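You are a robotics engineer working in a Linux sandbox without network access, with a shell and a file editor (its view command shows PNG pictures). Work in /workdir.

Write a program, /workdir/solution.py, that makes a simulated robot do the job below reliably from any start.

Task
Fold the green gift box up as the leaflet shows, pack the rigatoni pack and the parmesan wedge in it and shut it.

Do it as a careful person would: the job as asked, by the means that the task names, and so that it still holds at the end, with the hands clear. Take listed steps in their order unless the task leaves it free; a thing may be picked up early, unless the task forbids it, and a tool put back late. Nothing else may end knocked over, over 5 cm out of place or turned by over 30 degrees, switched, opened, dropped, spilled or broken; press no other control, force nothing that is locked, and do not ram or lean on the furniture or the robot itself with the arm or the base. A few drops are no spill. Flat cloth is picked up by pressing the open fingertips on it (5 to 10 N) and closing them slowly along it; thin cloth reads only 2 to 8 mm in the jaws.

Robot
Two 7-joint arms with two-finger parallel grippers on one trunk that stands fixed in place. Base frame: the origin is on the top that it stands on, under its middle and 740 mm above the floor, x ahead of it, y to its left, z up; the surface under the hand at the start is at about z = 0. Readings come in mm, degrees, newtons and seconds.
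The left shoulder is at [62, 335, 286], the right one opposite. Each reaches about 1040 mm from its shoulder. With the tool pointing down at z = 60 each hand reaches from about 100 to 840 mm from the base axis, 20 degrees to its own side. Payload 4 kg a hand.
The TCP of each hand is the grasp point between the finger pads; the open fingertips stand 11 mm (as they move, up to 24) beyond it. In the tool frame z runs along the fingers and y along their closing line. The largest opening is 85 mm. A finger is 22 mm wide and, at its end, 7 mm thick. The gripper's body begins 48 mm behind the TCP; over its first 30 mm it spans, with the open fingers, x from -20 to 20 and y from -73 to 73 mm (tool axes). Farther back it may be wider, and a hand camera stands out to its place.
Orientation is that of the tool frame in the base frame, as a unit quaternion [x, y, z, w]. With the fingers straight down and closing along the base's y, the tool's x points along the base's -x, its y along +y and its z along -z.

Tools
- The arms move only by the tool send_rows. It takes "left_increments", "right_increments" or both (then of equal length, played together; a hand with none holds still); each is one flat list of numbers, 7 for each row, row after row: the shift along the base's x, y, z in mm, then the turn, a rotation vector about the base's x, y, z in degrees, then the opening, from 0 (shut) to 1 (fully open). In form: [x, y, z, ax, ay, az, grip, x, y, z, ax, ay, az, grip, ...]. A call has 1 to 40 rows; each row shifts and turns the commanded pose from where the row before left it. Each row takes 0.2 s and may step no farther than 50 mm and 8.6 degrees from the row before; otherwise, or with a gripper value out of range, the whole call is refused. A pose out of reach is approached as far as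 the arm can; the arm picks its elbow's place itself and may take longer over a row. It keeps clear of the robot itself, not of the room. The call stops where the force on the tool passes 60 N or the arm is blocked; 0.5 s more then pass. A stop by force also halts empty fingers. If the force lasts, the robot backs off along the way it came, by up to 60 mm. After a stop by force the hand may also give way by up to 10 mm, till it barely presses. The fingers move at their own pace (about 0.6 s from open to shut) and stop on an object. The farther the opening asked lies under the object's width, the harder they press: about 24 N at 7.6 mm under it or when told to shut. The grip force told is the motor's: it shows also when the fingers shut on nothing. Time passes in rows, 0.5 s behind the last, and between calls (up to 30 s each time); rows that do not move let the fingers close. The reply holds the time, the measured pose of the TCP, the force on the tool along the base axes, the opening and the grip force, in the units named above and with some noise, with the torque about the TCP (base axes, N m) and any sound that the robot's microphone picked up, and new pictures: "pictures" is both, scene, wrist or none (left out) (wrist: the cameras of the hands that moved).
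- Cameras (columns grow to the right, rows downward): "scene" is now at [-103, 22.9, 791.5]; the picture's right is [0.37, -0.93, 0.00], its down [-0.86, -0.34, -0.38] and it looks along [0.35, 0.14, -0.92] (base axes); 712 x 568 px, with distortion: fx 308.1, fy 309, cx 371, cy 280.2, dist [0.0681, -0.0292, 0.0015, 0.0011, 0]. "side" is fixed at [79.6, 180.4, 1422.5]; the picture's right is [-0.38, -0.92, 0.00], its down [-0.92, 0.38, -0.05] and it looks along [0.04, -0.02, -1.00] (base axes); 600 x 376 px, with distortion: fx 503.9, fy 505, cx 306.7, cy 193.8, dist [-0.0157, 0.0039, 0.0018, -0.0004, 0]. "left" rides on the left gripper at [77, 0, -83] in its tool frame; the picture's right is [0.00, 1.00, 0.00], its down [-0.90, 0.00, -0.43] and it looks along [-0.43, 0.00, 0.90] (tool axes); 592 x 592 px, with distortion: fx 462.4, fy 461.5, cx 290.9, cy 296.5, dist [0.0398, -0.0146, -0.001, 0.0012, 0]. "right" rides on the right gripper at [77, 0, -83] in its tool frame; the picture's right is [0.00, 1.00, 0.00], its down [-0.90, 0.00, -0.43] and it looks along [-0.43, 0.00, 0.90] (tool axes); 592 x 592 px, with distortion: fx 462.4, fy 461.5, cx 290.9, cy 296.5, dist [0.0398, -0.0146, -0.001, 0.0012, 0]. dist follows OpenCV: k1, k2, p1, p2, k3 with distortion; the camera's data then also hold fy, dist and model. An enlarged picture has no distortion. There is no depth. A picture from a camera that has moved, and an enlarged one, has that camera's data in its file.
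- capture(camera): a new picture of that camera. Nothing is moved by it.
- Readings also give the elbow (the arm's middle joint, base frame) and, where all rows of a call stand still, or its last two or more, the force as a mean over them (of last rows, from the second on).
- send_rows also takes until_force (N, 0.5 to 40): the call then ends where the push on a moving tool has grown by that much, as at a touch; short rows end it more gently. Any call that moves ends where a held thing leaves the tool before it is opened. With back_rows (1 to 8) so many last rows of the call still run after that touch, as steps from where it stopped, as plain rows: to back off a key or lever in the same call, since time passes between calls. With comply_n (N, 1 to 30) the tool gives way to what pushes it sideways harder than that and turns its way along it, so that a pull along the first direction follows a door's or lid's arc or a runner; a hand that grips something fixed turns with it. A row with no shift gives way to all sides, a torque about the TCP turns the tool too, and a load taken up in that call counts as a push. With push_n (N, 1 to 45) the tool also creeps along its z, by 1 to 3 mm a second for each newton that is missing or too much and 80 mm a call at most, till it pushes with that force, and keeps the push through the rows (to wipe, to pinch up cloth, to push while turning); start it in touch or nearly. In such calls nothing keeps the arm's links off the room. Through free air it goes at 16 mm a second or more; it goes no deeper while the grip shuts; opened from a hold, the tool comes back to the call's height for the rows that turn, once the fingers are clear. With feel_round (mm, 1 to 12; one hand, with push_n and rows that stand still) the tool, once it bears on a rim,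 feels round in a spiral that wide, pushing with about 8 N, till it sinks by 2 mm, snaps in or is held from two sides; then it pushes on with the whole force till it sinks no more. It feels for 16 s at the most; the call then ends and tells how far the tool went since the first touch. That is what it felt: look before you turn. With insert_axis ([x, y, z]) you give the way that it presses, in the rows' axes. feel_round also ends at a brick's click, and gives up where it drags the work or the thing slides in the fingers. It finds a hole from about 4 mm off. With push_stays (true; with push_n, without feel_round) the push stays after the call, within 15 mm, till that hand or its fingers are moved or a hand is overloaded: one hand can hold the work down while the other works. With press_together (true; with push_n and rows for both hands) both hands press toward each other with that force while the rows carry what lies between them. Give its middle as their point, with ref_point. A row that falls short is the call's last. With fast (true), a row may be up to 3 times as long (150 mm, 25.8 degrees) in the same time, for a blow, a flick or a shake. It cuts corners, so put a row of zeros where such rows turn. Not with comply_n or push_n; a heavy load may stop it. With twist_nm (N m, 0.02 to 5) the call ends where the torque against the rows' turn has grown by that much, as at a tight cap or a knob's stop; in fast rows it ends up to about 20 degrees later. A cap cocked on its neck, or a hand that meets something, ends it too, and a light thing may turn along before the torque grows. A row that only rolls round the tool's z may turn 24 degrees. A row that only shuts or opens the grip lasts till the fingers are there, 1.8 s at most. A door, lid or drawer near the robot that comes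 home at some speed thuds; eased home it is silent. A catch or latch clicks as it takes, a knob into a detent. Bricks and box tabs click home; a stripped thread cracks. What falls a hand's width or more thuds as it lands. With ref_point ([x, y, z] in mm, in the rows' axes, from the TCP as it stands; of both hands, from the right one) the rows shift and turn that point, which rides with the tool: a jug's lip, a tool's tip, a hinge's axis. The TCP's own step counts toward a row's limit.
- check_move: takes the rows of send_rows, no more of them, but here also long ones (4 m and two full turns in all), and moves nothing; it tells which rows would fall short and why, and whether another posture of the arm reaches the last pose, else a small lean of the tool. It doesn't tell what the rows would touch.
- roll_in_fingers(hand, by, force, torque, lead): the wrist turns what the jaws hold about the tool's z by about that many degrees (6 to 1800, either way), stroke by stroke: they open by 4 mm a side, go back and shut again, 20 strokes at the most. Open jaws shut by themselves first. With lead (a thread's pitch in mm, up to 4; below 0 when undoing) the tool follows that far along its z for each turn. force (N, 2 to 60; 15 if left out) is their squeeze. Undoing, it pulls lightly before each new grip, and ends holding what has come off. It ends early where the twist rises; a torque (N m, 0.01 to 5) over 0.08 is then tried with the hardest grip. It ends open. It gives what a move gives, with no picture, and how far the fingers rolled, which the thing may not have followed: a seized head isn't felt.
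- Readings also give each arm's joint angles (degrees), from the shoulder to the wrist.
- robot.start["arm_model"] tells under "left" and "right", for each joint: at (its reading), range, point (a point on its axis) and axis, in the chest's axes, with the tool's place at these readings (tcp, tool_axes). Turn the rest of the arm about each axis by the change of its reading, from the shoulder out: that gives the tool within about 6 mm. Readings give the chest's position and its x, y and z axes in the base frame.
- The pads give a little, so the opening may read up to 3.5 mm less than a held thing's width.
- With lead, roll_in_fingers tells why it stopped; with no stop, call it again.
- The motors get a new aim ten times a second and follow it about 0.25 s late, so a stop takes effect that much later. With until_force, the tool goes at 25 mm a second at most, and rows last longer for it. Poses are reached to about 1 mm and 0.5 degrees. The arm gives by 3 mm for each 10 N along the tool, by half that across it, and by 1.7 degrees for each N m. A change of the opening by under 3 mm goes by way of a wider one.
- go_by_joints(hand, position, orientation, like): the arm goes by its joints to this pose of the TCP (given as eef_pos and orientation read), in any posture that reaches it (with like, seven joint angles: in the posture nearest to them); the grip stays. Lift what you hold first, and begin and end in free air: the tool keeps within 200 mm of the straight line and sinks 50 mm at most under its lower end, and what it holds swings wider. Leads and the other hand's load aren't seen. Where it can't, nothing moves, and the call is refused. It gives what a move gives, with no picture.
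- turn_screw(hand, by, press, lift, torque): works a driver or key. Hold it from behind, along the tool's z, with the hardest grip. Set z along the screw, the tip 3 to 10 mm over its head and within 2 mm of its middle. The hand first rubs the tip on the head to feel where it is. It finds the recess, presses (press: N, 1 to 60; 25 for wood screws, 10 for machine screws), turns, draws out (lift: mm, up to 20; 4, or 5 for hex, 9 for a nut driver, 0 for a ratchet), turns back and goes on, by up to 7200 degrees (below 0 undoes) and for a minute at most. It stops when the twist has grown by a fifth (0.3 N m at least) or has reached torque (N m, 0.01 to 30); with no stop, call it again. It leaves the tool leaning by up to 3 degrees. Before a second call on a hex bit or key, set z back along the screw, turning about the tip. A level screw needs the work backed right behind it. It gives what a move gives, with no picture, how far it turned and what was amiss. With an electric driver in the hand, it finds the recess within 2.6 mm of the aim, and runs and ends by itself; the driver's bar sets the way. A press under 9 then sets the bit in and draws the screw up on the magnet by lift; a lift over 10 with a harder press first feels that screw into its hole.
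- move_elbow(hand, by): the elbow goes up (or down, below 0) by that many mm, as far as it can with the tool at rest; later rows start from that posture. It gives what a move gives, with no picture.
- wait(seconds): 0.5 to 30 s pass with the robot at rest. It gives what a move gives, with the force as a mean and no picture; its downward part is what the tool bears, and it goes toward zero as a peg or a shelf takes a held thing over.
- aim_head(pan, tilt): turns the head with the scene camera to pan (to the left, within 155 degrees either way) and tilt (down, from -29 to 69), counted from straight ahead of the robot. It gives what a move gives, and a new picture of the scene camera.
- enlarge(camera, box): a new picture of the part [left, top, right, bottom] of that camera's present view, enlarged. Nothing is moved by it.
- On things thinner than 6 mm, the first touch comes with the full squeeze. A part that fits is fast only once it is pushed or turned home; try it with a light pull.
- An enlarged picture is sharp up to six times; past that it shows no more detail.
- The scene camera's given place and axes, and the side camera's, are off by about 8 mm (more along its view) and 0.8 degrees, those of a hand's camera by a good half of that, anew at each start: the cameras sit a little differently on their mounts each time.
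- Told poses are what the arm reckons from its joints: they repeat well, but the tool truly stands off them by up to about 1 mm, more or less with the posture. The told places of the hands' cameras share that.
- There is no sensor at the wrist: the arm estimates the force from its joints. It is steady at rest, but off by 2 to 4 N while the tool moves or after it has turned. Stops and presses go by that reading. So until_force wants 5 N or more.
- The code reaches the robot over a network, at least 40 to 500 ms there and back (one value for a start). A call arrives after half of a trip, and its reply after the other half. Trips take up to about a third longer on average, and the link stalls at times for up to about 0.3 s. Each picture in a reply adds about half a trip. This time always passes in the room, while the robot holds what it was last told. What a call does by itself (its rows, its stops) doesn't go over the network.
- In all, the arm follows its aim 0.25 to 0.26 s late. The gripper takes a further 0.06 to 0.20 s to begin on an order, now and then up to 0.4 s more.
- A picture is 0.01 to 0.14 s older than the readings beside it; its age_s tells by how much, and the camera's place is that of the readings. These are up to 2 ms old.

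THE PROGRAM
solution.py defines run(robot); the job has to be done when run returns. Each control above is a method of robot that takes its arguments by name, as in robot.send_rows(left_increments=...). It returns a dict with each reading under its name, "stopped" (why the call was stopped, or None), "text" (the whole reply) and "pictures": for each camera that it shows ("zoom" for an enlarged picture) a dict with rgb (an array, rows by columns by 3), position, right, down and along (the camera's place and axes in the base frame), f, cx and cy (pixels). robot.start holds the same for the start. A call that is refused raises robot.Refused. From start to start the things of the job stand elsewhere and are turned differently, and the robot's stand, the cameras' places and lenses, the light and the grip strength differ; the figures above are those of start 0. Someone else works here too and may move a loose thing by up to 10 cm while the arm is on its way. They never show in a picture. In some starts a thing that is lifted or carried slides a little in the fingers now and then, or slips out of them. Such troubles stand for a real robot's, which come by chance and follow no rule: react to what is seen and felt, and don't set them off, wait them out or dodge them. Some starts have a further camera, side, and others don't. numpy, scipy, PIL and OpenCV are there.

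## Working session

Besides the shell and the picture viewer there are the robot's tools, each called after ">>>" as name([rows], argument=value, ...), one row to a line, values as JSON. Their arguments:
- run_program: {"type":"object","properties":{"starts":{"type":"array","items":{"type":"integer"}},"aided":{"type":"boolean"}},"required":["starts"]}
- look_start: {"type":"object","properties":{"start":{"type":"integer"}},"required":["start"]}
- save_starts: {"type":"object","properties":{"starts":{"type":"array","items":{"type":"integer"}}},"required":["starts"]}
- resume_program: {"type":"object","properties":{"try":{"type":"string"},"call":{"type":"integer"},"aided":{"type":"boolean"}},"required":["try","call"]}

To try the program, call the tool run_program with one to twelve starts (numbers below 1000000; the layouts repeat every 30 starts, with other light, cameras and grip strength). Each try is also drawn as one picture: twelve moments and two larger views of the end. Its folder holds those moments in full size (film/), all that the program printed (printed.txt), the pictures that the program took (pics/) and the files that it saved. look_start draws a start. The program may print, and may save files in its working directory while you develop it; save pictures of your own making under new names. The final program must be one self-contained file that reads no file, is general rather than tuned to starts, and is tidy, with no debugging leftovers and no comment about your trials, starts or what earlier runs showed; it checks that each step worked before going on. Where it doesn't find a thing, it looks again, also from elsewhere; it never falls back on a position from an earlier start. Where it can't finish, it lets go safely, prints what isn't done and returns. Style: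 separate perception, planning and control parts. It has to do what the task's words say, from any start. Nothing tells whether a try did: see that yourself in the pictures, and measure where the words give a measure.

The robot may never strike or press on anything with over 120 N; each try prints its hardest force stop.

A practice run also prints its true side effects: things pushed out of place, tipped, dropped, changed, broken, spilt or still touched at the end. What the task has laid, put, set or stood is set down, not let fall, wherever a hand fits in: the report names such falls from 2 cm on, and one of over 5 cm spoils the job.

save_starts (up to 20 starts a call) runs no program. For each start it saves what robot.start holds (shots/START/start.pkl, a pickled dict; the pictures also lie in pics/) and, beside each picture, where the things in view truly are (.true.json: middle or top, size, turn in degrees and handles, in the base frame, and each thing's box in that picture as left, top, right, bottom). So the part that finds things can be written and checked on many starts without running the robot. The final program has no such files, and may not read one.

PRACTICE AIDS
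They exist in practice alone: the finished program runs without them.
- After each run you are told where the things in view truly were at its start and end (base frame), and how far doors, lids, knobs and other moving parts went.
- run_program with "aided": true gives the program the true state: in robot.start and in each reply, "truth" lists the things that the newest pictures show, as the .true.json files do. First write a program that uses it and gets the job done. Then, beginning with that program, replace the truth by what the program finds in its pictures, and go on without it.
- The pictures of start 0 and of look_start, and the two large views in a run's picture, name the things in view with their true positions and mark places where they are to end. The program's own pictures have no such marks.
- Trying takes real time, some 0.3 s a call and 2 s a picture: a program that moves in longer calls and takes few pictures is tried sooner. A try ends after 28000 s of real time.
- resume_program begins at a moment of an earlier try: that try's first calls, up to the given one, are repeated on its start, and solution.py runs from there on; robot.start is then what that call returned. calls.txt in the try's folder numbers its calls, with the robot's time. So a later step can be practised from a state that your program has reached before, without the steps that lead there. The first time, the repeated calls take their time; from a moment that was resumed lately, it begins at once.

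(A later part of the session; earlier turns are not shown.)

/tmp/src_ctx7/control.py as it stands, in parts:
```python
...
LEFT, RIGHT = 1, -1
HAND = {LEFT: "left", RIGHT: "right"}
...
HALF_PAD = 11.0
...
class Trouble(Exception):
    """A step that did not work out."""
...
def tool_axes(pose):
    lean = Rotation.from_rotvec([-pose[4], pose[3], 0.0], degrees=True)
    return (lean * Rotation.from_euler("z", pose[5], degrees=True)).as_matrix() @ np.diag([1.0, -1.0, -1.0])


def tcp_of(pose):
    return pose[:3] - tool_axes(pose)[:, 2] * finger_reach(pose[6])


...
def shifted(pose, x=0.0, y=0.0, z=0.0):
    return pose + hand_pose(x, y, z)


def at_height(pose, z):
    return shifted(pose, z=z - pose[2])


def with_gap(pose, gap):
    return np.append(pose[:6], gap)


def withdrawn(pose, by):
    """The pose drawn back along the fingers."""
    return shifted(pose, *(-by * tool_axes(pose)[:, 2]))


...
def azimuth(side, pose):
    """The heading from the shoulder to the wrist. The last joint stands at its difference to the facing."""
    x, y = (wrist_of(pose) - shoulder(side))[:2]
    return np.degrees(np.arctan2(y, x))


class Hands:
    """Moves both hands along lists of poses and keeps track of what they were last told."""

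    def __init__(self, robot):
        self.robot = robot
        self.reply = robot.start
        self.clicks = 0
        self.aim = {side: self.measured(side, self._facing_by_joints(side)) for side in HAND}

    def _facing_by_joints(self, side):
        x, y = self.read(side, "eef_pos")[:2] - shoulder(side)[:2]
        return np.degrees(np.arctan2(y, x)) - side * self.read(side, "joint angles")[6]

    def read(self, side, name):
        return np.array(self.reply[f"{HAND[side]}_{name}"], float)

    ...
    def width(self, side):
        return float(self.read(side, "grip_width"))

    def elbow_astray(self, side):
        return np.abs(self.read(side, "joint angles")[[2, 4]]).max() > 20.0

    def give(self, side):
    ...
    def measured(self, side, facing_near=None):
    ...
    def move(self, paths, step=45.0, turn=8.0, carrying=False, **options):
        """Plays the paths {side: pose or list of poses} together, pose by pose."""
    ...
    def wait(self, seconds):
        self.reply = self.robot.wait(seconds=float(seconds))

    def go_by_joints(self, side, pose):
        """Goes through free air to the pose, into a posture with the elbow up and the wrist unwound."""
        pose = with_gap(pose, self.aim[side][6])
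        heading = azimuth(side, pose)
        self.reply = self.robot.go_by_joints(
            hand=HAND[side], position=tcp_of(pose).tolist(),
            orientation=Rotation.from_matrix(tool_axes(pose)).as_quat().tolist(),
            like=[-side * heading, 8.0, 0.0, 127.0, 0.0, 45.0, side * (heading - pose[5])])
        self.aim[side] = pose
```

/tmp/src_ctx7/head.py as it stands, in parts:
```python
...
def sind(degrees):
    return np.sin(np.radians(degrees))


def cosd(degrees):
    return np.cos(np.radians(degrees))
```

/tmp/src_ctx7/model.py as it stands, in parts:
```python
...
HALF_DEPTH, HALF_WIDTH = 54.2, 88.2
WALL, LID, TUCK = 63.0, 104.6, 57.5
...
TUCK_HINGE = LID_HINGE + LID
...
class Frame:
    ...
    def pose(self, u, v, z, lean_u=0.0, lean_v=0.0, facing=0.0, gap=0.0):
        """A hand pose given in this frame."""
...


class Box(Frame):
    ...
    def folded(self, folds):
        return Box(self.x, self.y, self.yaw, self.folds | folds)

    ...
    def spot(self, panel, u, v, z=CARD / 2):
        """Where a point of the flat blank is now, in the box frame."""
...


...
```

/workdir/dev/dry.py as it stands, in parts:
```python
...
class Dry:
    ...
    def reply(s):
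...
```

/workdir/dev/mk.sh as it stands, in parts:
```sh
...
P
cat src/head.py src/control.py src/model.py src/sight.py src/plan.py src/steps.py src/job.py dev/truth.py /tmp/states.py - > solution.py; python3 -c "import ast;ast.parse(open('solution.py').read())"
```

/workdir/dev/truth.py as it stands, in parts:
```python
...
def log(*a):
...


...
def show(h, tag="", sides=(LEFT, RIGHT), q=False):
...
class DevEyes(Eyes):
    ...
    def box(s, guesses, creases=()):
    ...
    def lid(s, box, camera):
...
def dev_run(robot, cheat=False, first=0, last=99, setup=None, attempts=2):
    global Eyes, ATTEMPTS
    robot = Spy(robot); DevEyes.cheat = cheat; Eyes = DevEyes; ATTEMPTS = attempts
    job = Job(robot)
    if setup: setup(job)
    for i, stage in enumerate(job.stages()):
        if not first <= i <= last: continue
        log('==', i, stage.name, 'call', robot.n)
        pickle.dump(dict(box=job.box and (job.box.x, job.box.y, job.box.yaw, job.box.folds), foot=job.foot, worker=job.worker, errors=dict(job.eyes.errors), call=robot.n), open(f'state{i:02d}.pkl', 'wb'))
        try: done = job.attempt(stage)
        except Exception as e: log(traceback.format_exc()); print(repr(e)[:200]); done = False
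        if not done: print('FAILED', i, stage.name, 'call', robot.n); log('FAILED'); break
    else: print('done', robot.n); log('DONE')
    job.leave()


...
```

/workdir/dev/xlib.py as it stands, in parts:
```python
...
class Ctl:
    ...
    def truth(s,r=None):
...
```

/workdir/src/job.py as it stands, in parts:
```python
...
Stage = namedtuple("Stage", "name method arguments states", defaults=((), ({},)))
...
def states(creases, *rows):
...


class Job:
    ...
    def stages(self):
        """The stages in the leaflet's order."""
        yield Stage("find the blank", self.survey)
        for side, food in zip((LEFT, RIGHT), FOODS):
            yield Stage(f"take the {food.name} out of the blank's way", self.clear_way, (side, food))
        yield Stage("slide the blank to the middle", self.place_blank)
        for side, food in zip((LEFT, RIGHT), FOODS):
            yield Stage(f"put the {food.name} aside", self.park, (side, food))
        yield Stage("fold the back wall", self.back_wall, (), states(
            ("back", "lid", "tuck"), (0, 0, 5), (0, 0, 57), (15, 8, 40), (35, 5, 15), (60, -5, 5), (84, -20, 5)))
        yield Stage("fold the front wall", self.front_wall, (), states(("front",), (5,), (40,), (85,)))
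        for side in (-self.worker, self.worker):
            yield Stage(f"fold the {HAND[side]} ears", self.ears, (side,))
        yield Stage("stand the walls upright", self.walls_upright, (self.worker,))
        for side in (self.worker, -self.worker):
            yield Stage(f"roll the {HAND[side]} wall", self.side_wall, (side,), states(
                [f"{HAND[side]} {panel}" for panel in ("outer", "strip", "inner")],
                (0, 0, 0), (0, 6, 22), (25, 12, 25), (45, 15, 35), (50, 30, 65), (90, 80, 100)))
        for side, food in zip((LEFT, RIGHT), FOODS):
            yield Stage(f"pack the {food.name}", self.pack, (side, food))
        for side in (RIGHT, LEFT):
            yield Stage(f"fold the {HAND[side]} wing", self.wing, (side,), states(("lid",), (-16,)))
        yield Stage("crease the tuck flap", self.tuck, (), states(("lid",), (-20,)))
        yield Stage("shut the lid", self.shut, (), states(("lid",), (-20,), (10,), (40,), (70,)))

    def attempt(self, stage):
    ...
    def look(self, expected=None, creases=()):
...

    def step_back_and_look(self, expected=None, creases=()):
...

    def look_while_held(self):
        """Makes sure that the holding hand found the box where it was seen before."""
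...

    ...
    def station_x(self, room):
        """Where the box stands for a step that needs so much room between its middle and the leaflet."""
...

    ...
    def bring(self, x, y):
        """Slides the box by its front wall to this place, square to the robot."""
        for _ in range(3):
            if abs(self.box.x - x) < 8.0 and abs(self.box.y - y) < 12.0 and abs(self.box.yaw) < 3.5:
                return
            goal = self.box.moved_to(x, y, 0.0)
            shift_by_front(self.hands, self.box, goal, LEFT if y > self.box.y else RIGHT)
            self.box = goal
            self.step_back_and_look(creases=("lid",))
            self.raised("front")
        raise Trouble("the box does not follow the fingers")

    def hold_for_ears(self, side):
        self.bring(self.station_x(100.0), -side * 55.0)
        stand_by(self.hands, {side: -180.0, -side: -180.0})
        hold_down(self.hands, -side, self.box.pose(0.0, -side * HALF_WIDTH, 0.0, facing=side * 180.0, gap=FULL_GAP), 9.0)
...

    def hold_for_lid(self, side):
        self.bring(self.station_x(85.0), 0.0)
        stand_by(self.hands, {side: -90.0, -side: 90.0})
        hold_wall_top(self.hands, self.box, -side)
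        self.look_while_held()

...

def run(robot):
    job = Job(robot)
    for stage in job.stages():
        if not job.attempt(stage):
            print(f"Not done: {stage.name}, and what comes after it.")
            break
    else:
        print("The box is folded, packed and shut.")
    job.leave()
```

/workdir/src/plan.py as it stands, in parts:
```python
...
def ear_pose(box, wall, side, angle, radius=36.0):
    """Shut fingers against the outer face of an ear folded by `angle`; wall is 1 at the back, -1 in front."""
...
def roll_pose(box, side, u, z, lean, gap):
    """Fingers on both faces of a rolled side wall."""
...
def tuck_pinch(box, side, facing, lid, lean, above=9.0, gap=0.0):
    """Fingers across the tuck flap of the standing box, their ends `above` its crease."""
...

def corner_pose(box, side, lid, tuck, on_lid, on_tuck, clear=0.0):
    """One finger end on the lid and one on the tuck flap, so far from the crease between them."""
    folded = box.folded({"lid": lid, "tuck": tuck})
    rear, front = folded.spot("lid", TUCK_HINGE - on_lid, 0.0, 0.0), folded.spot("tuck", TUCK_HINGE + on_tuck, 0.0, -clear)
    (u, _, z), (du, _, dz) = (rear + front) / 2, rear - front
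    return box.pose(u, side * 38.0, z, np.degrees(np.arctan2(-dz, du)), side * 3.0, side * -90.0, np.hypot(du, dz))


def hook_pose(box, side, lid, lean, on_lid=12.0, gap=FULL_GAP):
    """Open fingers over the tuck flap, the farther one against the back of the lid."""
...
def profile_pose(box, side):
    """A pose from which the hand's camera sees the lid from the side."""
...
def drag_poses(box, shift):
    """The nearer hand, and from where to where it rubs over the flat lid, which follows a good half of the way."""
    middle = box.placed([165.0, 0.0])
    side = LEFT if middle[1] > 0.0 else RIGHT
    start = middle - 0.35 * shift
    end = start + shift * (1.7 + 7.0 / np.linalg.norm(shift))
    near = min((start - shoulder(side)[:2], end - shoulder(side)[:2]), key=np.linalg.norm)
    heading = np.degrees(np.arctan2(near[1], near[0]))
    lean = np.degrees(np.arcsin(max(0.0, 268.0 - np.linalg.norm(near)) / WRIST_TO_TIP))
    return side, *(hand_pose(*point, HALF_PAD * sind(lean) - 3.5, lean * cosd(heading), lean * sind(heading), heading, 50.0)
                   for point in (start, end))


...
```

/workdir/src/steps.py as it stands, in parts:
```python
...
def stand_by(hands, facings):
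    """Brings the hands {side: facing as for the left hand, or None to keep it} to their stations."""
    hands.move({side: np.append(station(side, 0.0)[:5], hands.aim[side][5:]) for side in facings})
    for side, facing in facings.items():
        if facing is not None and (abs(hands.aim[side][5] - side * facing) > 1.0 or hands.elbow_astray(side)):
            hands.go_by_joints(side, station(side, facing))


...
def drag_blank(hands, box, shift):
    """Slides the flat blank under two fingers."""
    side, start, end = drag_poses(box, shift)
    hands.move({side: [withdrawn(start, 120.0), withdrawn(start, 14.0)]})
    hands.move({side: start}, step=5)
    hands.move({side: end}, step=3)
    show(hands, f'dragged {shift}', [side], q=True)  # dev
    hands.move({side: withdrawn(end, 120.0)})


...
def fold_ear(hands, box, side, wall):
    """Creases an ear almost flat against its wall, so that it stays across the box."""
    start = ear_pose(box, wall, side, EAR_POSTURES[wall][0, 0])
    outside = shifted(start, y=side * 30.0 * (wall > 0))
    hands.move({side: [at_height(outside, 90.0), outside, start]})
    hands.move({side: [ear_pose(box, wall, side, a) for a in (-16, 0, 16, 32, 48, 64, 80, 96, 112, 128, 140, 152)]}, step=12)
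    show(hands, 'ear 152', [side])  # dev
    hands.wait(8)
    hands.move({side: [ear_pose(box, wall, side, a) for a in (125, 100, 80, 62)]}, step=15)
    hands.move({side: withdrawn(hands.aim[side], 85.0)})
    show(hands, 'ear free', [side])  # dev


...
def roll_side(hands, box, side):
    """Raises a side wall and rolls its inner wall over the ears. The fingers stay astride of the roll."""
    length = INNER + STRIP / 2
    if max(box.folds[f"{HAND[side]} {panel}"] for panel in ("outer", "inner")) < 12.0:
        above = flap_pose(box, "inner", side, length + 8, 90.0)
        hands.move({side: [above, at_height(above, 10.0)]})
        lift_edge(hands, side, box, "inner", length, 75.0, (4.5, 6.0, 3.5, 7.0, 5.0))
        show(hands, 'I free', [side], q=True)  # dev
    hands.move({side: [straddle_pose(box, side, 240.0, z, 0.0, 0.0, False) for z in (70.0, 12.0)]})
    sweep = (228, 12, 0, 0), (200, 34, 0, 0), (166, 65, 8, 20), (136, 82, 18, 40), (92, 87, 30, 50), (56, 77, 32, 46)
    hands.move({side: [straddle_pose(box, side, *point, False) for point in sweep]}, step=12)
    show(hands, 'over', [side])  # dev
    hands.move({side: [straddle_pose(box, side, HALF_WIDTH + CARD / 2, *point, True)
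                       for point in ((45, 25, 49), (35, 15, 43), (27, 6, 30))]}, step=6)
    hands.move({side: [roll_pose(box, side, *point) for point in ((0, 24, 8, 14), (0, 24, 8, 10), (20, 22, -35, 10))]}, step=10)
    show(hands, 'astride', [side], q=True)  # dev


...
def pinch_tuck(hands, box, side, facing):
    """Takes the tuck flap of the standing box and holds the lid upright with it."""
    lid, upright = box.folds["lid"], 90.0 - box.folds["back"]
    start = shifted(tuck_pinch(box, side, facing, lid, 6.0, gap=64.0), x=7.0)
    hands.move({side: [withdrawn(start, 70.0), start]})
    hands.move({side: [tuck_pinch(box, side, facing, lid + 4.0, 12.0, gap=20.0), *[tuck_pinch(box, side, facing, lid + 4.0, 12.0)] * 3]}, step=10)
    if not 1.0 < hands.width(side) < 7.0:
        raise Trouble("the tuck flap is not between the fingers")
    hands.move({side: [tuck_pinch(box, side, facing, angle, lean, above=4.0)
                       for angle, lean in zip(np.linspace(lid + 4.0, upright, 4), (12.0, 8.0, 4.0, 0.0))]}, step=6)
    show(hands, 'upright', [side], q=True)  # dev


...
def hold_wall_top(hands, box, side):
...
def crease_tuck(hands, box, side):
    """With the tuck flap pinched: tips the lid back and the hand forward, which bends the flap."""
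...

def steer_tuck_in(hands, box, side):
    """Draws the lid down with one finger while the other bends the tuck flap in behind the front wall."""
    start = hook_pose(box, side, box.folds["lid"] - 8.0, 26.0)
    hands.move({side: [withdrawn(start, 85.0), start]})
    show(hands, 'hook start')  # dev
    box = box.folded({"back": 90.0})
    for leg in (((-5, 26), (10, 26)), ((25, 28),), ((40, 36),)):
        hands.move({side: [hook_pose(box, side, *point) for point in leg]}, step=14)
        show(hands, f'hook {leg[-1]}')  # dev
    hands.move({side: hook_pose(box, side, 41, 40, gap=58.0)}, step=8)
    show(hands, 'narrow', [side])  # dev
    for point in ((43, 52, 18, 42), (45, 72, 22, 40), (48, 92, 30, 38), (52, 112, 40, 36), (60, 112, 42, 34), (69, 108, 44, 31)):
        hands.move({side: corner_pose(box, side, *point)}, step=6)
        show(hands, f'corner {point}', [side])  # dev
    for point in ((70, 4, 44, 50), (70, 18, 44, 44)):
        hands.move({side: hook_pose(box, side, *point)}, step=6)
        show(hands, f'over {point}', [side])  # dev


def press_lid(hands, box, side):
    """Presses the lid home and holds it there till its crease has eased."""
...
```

```bash
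cd /workdir && for s in 8 21; do sed -n '/== 9 /,/== 11 /p' runs/051_start$s/log.txt | grep -v -E "LOOK|RIM|elbow|hold t" | sed -E "s/ q=\[[^]]*\]//; s/\['stops so far[^]]*\]//; s/ t=[0-9]+//" | cut -c1-170; done
```

```text
== 9 roll the right wall call 236
inner table 0.3 felt 63.7 held True |r e=[-0.6 -4.   0.4] F=[ 2 -9  3] w=9.6 | 295.0,60.5,-0.1,t0 rS15 rI17 
I free |r e=[-0.2  0.6  0.7] F=[0 0 0] w=9.6 | 294.8,60.6,-0.2,t0 rS-0 rI26 
over |r e=[0.2 0.1 0.9] F=[ 2 -1  2] w=47.5 | 295.0,60.6,-0.1,t0 rEf89 rEb89 rO89 rS12 rI71 
astride |r e=[-1.8  1.4 -0.2] F=[-3 -1  0] w=12.0 | 295.8,60.5,0.3,t0 rS54 rI122 
hooked |l e=[ 0.5 -0.5  0. ] F=[ 2 -2  0] w=85.2 | 299.0,60.0,-1.0,t0 L-11 T17 rS57 
press 7 |r e=[-0.1 -0.7  6.3] F=[-1 -6 19] w=10.0 | 298.8,59.1,-1.0,t1 B84 L-14 rS81 rI99 ['heard: click, click', 'stops so far: 1, the hardest at 60 N']
== 10 roll the left wall call 268
inner table 0.3 felt 65.3 held True |l e=[-0.2  3.1  0.7] F=[1 7 0] w=10.3 | 295.3,-58.4,0.3,t0 lS16 lI18 
I free |l e=[-0.2 -1.   0.7] F=[ 0 -3  0] w=10.3 | 295.8,-58.4,0.2,t0 lS4 lI26 
over |l e=[-0.  -0.4  0.1] F=[4 0 3] w=46.0 | 295.7,-58.3,0.4,t0 lEf90 lEb90 lO90 lS18 lI66 
astride |l e=[-3.6 -0.2 -0.2] F=[-4  2  2] w=12.8 | 298.3,-58.2,-1.0,t0 lS52 lI123 
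hooked |r e=[-0.1 -0.1  0.1] F=[ 2 -1  1] w=85.2 | 304.0,-59.1,0.7,t0 L-7 T19 lS56 lI121 
press 7 |l e=[0.5 0.5 7.4] F=[ 1  5 22] w=10.8 | 303.2,-58.5,0.3,t0 lS69 lI109 
press 3 |l e=[ 0.3  0.3 11. ] F=[ 0  6 31] w=10.8 | 303.1,-58.6,0.1,t0  
press -1 |l e=[ 0.7 -0.5 12.9] F=[ 3  6 37] w=10.3 | 302.0,-59.1,-1.3,t0 L-10 lS89 lI92 ['heard: click, click', 'stops so far: 1, the hardest at 60 N']
== 11 pack the rigatoni pack call 303
== 9 roll the left wall call 202
inner table 0.6 felt 65.0 held True |l e=[-0.1  3.8  0.2] F=[ 1 10  0] w=10.1 | 295.2,-55.0,0.2,t0 lS15 lI17
I free |l e=[-0.4 -0.   0.5] F=[-1  0 -2] w=10.1 | 295.9,-54.9,0.0,t0 lS0 lI27
over |l e=[-0.4  0.3  1. ] F=[0 1 1] w=50.7 | 295.7,-54.9,0.2,t0 lEf90 lO90 lS12 lI69
astride |l e=[-3.2 -0.7 -0.8] F=[-7 -2 -1] w=12.3 | 297.3,-55.4,-0.3,t0 lS53 lI123
hooked |r e=[0.1 0.2 0. ] F=[1 0 0] w=85.1 | 302.0,-54.6,0.6,t0 L-12 T18 lS55
press 7 |l e=[0.4 1.4 7.4] F=[-2  2 21] w=10.8 | 301.9,-54.0,0.6,t1 B87 L-14 lS69 lI110
press 3 |l e=[0.9 0.3 9.6] F=[-1  4 27] w=10.4 | 301.1,-54.9,-0.4,t0 L-16 lS85 lI95 ['heard: click, click']
== 10 roll the right wall call 228
inner table 0.2 felt 65.0 held True |r e=[-0.5 -3.  -0.1] F=[ 2 -6  1] w=9.1 | 300.8,60.4,-0.3,t0 rS18 rI16
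I free |r e=[-0.2 -0.7 -0.2] F=[2 2 0] w=9.1 | 300.8,60.4,-0.3,t0 rS21 rI8
over |r e=[0.6 0.4 0.5] F=[0 1 1] w=46.7 | 301.0,60.2,0.0,t0 rEf89 rEb89 rO89 rS58 rI18
astride |r e=[-10.9   3.4   8. ] F=[-18   0  20] w=20.7 | 304.7,59.4,0.4,t0 rS90 rI74
hooked |l e=[-0.2 -0.3 -0.5] F=[0 1 0] w=85.1 | 312.0,59.3,0.6,t0 L-8 T20 rS88 rI77
press 7 |r e=[-1.1  3.9 16.1] F=[-5 -1 35] w=22.0 | 312.0,59.4,0.6,t0 rS86 rI80
press 3 |r e=[-0.6  4.3 16.7] F=[-3 -1 35] w=22.4 | 312.0,59.2,0.6,t0 rS82 rI84
press -1 |r e=[-0.7  3.4 16.3] F=[-4 -1 36] w=19.9 | 312.2,60.0,0.3,t0 B89 rS76 rI93
press -4 |r e=[-0.8  3.6 18.7] F=[-7 -2 43] w=19.9 | 312.2,60.0,0.3,t0 
press 20 |r e=[-0.8  0.3  0. ] F=[ 0  1 -1] w=14.8 | 311.9,59.5,0.8,t1 rS71 rI104
press 3 |r e=[-0.3  1.1 11.7] F=[-2 -3 28] w=14.4 | 312.0,60.4,0.6,t0 
press -4 |r e=[-0.2  1.2 18.3] F=[-3 -5 42] w=14.1 | 312.0,60.4,0.6,t0 
press 20 |r e=[-0.8  0.2 -0.2] F=[ 2  1 -3] w=14.1 | 312.0,59.4,0.6,t1 L-10 rI105
press 3 |r e=[-0.1  0.9 11.5] F=[ 0 -1 24] w=13.7 | 313.0,60.5,0.6,t0 
press -6 |r e=[ 0.1  1.  20.1] F=[-3 -5 48] w=13.7 | 313.0,60.5,0.6,t0 
TROUBLE the tabs did not click home |l e=[ 0.1  0.3 -1.1] F=[ 0  1 -2] w=85.1 |r e=[-1.1  0.5  0.1] F=[0 2 0] w=30.0 q=[ 27  34 -52 122  65  52  56] | 310.9,60.8,2.1,t0 L
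over |r e=[-1.5  0.4  1.7] F=[-4 -1  2] w=50.7 | 303.7,57.3,1.6,t0 rEf89 rEb89 rS62 rI50
astride |r e=[-5.8 -1.5  6. ] F=[-2 -3  4] w=66.9 | 304.0,57.2,1.3,t0 rS72 rI81
hooked |l e=[-1.8  2.5 11. ] F=[ 0  0 -1] w=85.1 | 313.9,59.2,-0.6,t1 rS78 rI101
press 7 |r e=[-0.1  0.4  5.8] F=[-1  0 15] w=11.2 | 314.1,59.1,-0.9,t0 rS85 rI96 ['heard: click, click']
== 11 pack the rigatoni pack call 304
```

```bash
cd /workdir && python3 - <<'E'
def sub(path, old, new, count=1):
    s=open(path).read(); assert s.count(old)>=1, (path, old); open(path,'w').write(s.replace(old,new,count))
# drag
sub('src/plan.py','which follows a good half of the way','which follows some two thirds of the way')
sub('src/plan.py','start = middle - 0.35 * shift\n    end = start + shift * (1.7 + 7.0 / np.linalg.norm(shift))','start = middle - 0.2 * shift\n    end = start + shift * (1.35 + 4.0 / np.linalg.norm(shift))')
sub('src/plan.py','HALF_PAD * sind(lean) - 3.5, lean * cosd(heading), lean * sind(heading), heading, 50.0)','HALF_PAD * sind(lean) + 1.0, lean * cosd(heading), lean * sind(heading), heading)')
sub('src/steps.py','under two fingers."""','under the shut fingers."""')
# posture check
sub('src/control.py','''    def elbow_astray(self, side):
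        return np.abs(self.read(side, "joint angles")[[2, 4]]).max() > 20.0
''','''    def astray(self, side):
        """Whether the arm has left the posture with the elbow up and the wrist unwound."""
        return np.abs(self.read(side, "joint angles") - posture(side, self.aim[side]))[[2, 4, 6]].max() > 20.0
''')
sub('src/control.py','''class Hands:
''','''def posture(side, pose):
    """About the joint angles for an upright hand at this pose, with the elbow up."""
    heading = azimuth(side, pose)
    return [-side * heading, 8.0, 0.0, 127.0, 0.0, 45.0, side * (heading - pose[5])]


class Hands:
''')
s=open('src/control.py').read(); i=s.index('        heading = azimuth(side, pose)\n        self.reply = self.robot.go_by_joints(')
s=s[:i]+'''        for _ in range(3):
            self.reply = self.robot.go_by_joints(hand=HAND[side], position=tcp_of(pose).tolist(), like=posture(side, pose),
                                                 orientation=Rotation.from_matrix(tool_axes(pose)).as_quat().tolist())
            self.aim[side] = pose
            if self.reply["stopped"]:
                self.aim = {side: with_gap(self.measured(side, self._facing_by_joints(side)), self.aim[side][6]) for side in HAND}
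                raise Trouble(self.reply["stopped"])
            if not self.astray(side):
                return
            log('   ASTRAY', side, self.read(side, "joint angles"), np.array(posture(side, pose)))  # dev


'''
open('src/control.py','w').write(s)
s=open('src/steps.py').read().replace('elbow_astray','astray'); open('src/steps.py','w').write(s)
# ear guard
sub('src/steps.py','''    hands.move({side: [ear_pose(box, wall, side, a) for a in (-16, 0, 16, 32, 48, 64, 80, 96, 112, 128, 140, 152)]}, step=12)
    show(hands, 'ear 152', [side])  # dev
''','''    for leg in ((-16, 0, 16, 32, 48), (64, 80, 96), (112, 128, 140, 152)):
        hands.move({side: [ear_pose(box, wall, side, a) for a in leg]}, step=12, until_force=20.0)
        show(hands, f'ear {leg[-1]}', [side], q=wall > 0)  # dev
''')
# roll
sub('src/steps.py','75.0, (4.5, 6.0, 3.5, 7.0, 5.0))','75.0, (5.5, 6.5, 4.5, 7.5, 5.0))')
sub('src/steps.py','''    hands.move({side: [roll_pose(box, side, *point) for point in ((0, 24, 8, 14), (0, 24, 8, 10), (20, 22, -35, 10))]}, step=10)
''','''    hands.move({side: [roll_pose(box, side, 0.0, 24.0, 8.0, gap) for gap in (14.0, 10.0, 10.0)]}, step=10)
    for _ in range(3):
        show(hands, 'pinch', [side])  # dev
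        if hands.width(side) < 14.5:
            break
        hands.move({side: [roll_pose(box, side, 0.0, z, 8.0, gap)
                           for z, gap in ((24, 27), (24, 27), (22, 27), (23, 18), (25, 14), (28, 10), (28, 10))]}, step=4)
    hands.move({side: roll_pose(box, side, 20.0, 22.0, -35.0, 10.0)}, step=10)
''')
# lid retry
sub('src/plan.py','''def corner_pose(box, side''','''def tuck_end_push(box, side, lid, ahead=0.0):
    """The sides of both fingers against the end of the tuck flap, from in front."""
    u, _, z = box.folded({"lid": lid}).spot("tuck", TUCK_HINGE + TUCK, 0.0)
    return box.pose(u - HALF_PAD - ahead, side * 35.0, max(z - 22.0, 12.0), -6.0, side * 4.0, side * -170.0, 30.0)


def tucked_in(box):
    u, _, z = box.spot("tuck", TUCK_HINGE + TUCK, 0.0)
    return u > -HALF_DEPTH - 8.0 and z < WALL - 3.0


def lid_angle(box):
    """How far the lid has come round from lying flat behind the box: 90 is upright, 180 is shut."""
    return box.folds["back"] + box.folds["lid"]


def corner_pose(box, side''')
sub('src/steps.py','''    start = shifted(tuck_pinch(box, side, facing, lid, 6.0, gap=64.0), x=7.0)
    hands.move({side: [withdrawn(start, 70.0), start]})
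    hands.move({side: [tuck_pinch(box, side, facing, lid + 4.0, 12.0, gap=20.0), *[tuck_pinch(box, side, facing, lid + 4.0, 12.0)] * 3]}, step=10)
''','''    lean = np.clip(102.0 - lid_angle(box) - box.folds["tuck"], -40.0, 12.0)
    start = shifted(tuck_pinch(box, side, facing, lid, lean - 6.0, gap=64.0), x=7.0)
    hands.move({side: [withdrawn(start, 70.0), start]})
    hands.move({side: [tuck_pinch(box, side, facing, lid + 4.0, lean, gap=gap) for gap in (20.0, 0.0, 0.0, 0.0)]}, step=10)
''')
sub('src/steps.py','''tuck_pinch(box, side, facing, angle, lean, above=4.0)
                       for angle, lean in zip(np.linspace(lid + 4.0, upright, 4), (12.0, 8.0, 4.0, 0.0))]}''','''tuck_pinch(box, side, facing, *point, above=4.0)
                       for point in np.linspace((lid + 4.0, lean), (upright, min(lean, 0.0)), 4)]}''')
sub('src/steps.py','''def steer_tuck_in(''','''def push_lid_back(hands, box, side):
    """Opens a lid that hangs forward, so far and so long that its crease pulls it back again."""
    start = tuck_end_push(box, side, box.folds["lid"], ahead=15.0)
    hands.move({side: [at_height(start, hands.aim[side][2]), start]})
    lids = np.linspace(box.folds["lid"], 36.0 - box.folds["back"], 12)
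    hands.move({side: [tuck_end_push(box, side, lid) for lid in lids]}, step=12, until_force=20.0)
    show(hands, 'pushed back', [side], q=True)  # dev
    hands.wait(15)
    hands.move({side: [tuck_end_push(box, side, lids[-1], ahead=60.0), shifted(tuck_end_push(box, side, lids[-1], ahead=60.0), z=60.0)]}, step=15)


def steer_tuck_in(''')
s=open('src/job.py').read()
s=s.replace('''        yield Stage("crease the tuck flap", self.tuck, (), states(("lid",), (-20,)))
        yield Stage("shut the lid", self.shut, (), states(("lid",), (-20,), (10,), (40,), (70,)))
''','''        yield Stage("shut the lid", self.shut, (), states(("lid", "tuck"), (-15, 15), (-15, 50), (15, 50), (45, 50), (85, 90)))
''')
i=s.index('    def hold_for_lid('); j=s.index('def run(robot)')
s=s[:i]+'''    def hold_for_lid(self, side, facing):
        stand_by(self.hands, {side: facing, -side: 90.0})
        hold_wall_top(self.hands, self.box, -side)
        self.look_while_held()

    def look_at_lid(self):
        """Finds how the lid and its tuck flap stand, from the side, and then the box from above."""
        if self.hands.aim[LEFT][2] < 100.0:
            self.hands.move({LEFT: withdrawn(self.hands.aim[LEFT], 100.0)})
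        stand_by(self.hands, {LEFT: 90.0, RIGHT: None})
        self.hands.move({LEFT: profile_pose(self.box, LEFT), RIGHT: shifted(self.hands.aim[RIGHT], y=-100.0)})
        self.box = self.eyes.lid(self.box, HAND[LEFT])
        self.step_back_and_look()

    def ready_lid(self):
        """Leaves the lid leaning back, with its tuck flap bent forward."""
        hands = self.hands
        if lid_angle(self.box) > 95.0:
            self.hold_for_lid(RIGHT, -170.0)
            push_lid_back(hands, self.box, RIGHT)
            self.look_at_lid()
        self.bring(self.station_x(85.0), 0.0)
        self.hold_for_lid(RIGHT, -90.0)
        pinch_tuck(hands, self.box, RIGHT, -90.0)
        crease_tuck(hands, self.box, RIGHT)
        self.look_at_lid()
        if self.box.folds["tuck"] < 35.0:
            raise Trouble("the tuck flap does not stay bent")

    def shut(self):
        hands = self.hands
        self.look_at_lid()
        if tucked_in(self.box):
            self.hold_for_lid(RIGHT, -90.0)
            hands.move({RIGHT: withdrawn(hook_pose(self.box, RIGHT, self.box.folds["lid"], 14.0, 44.0, 30.0), 40.0)})
        else:
            self.ready_lid()
            self.hold_for_lid(RIGHT, -90.0)
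            steer_tuck_in(hands, self.box, RIGHT)
        press_lid(hands, self.box, RIGHT)
        self.look_at_lid()
        if not tucked_in(self.box) or lid_angle(self.box) < 174.0:
            raise Trouble("the lid is not shut")


'''+s[j:]
open('src/job.py','w').write(s)
sub('dev/truth.py','''    else: print('done', robot.n); log('DONE')
''','''    else:
        if last > 20: job.hands.wait(30); job.look(); show(job.hands, 'later')
        print('done', robot.n); log('DONE')
''')
E
dev/mk.sh <<'E'
def run(robot): dev_run(robot, attempts=3)
E
```

```text
(no output)
```

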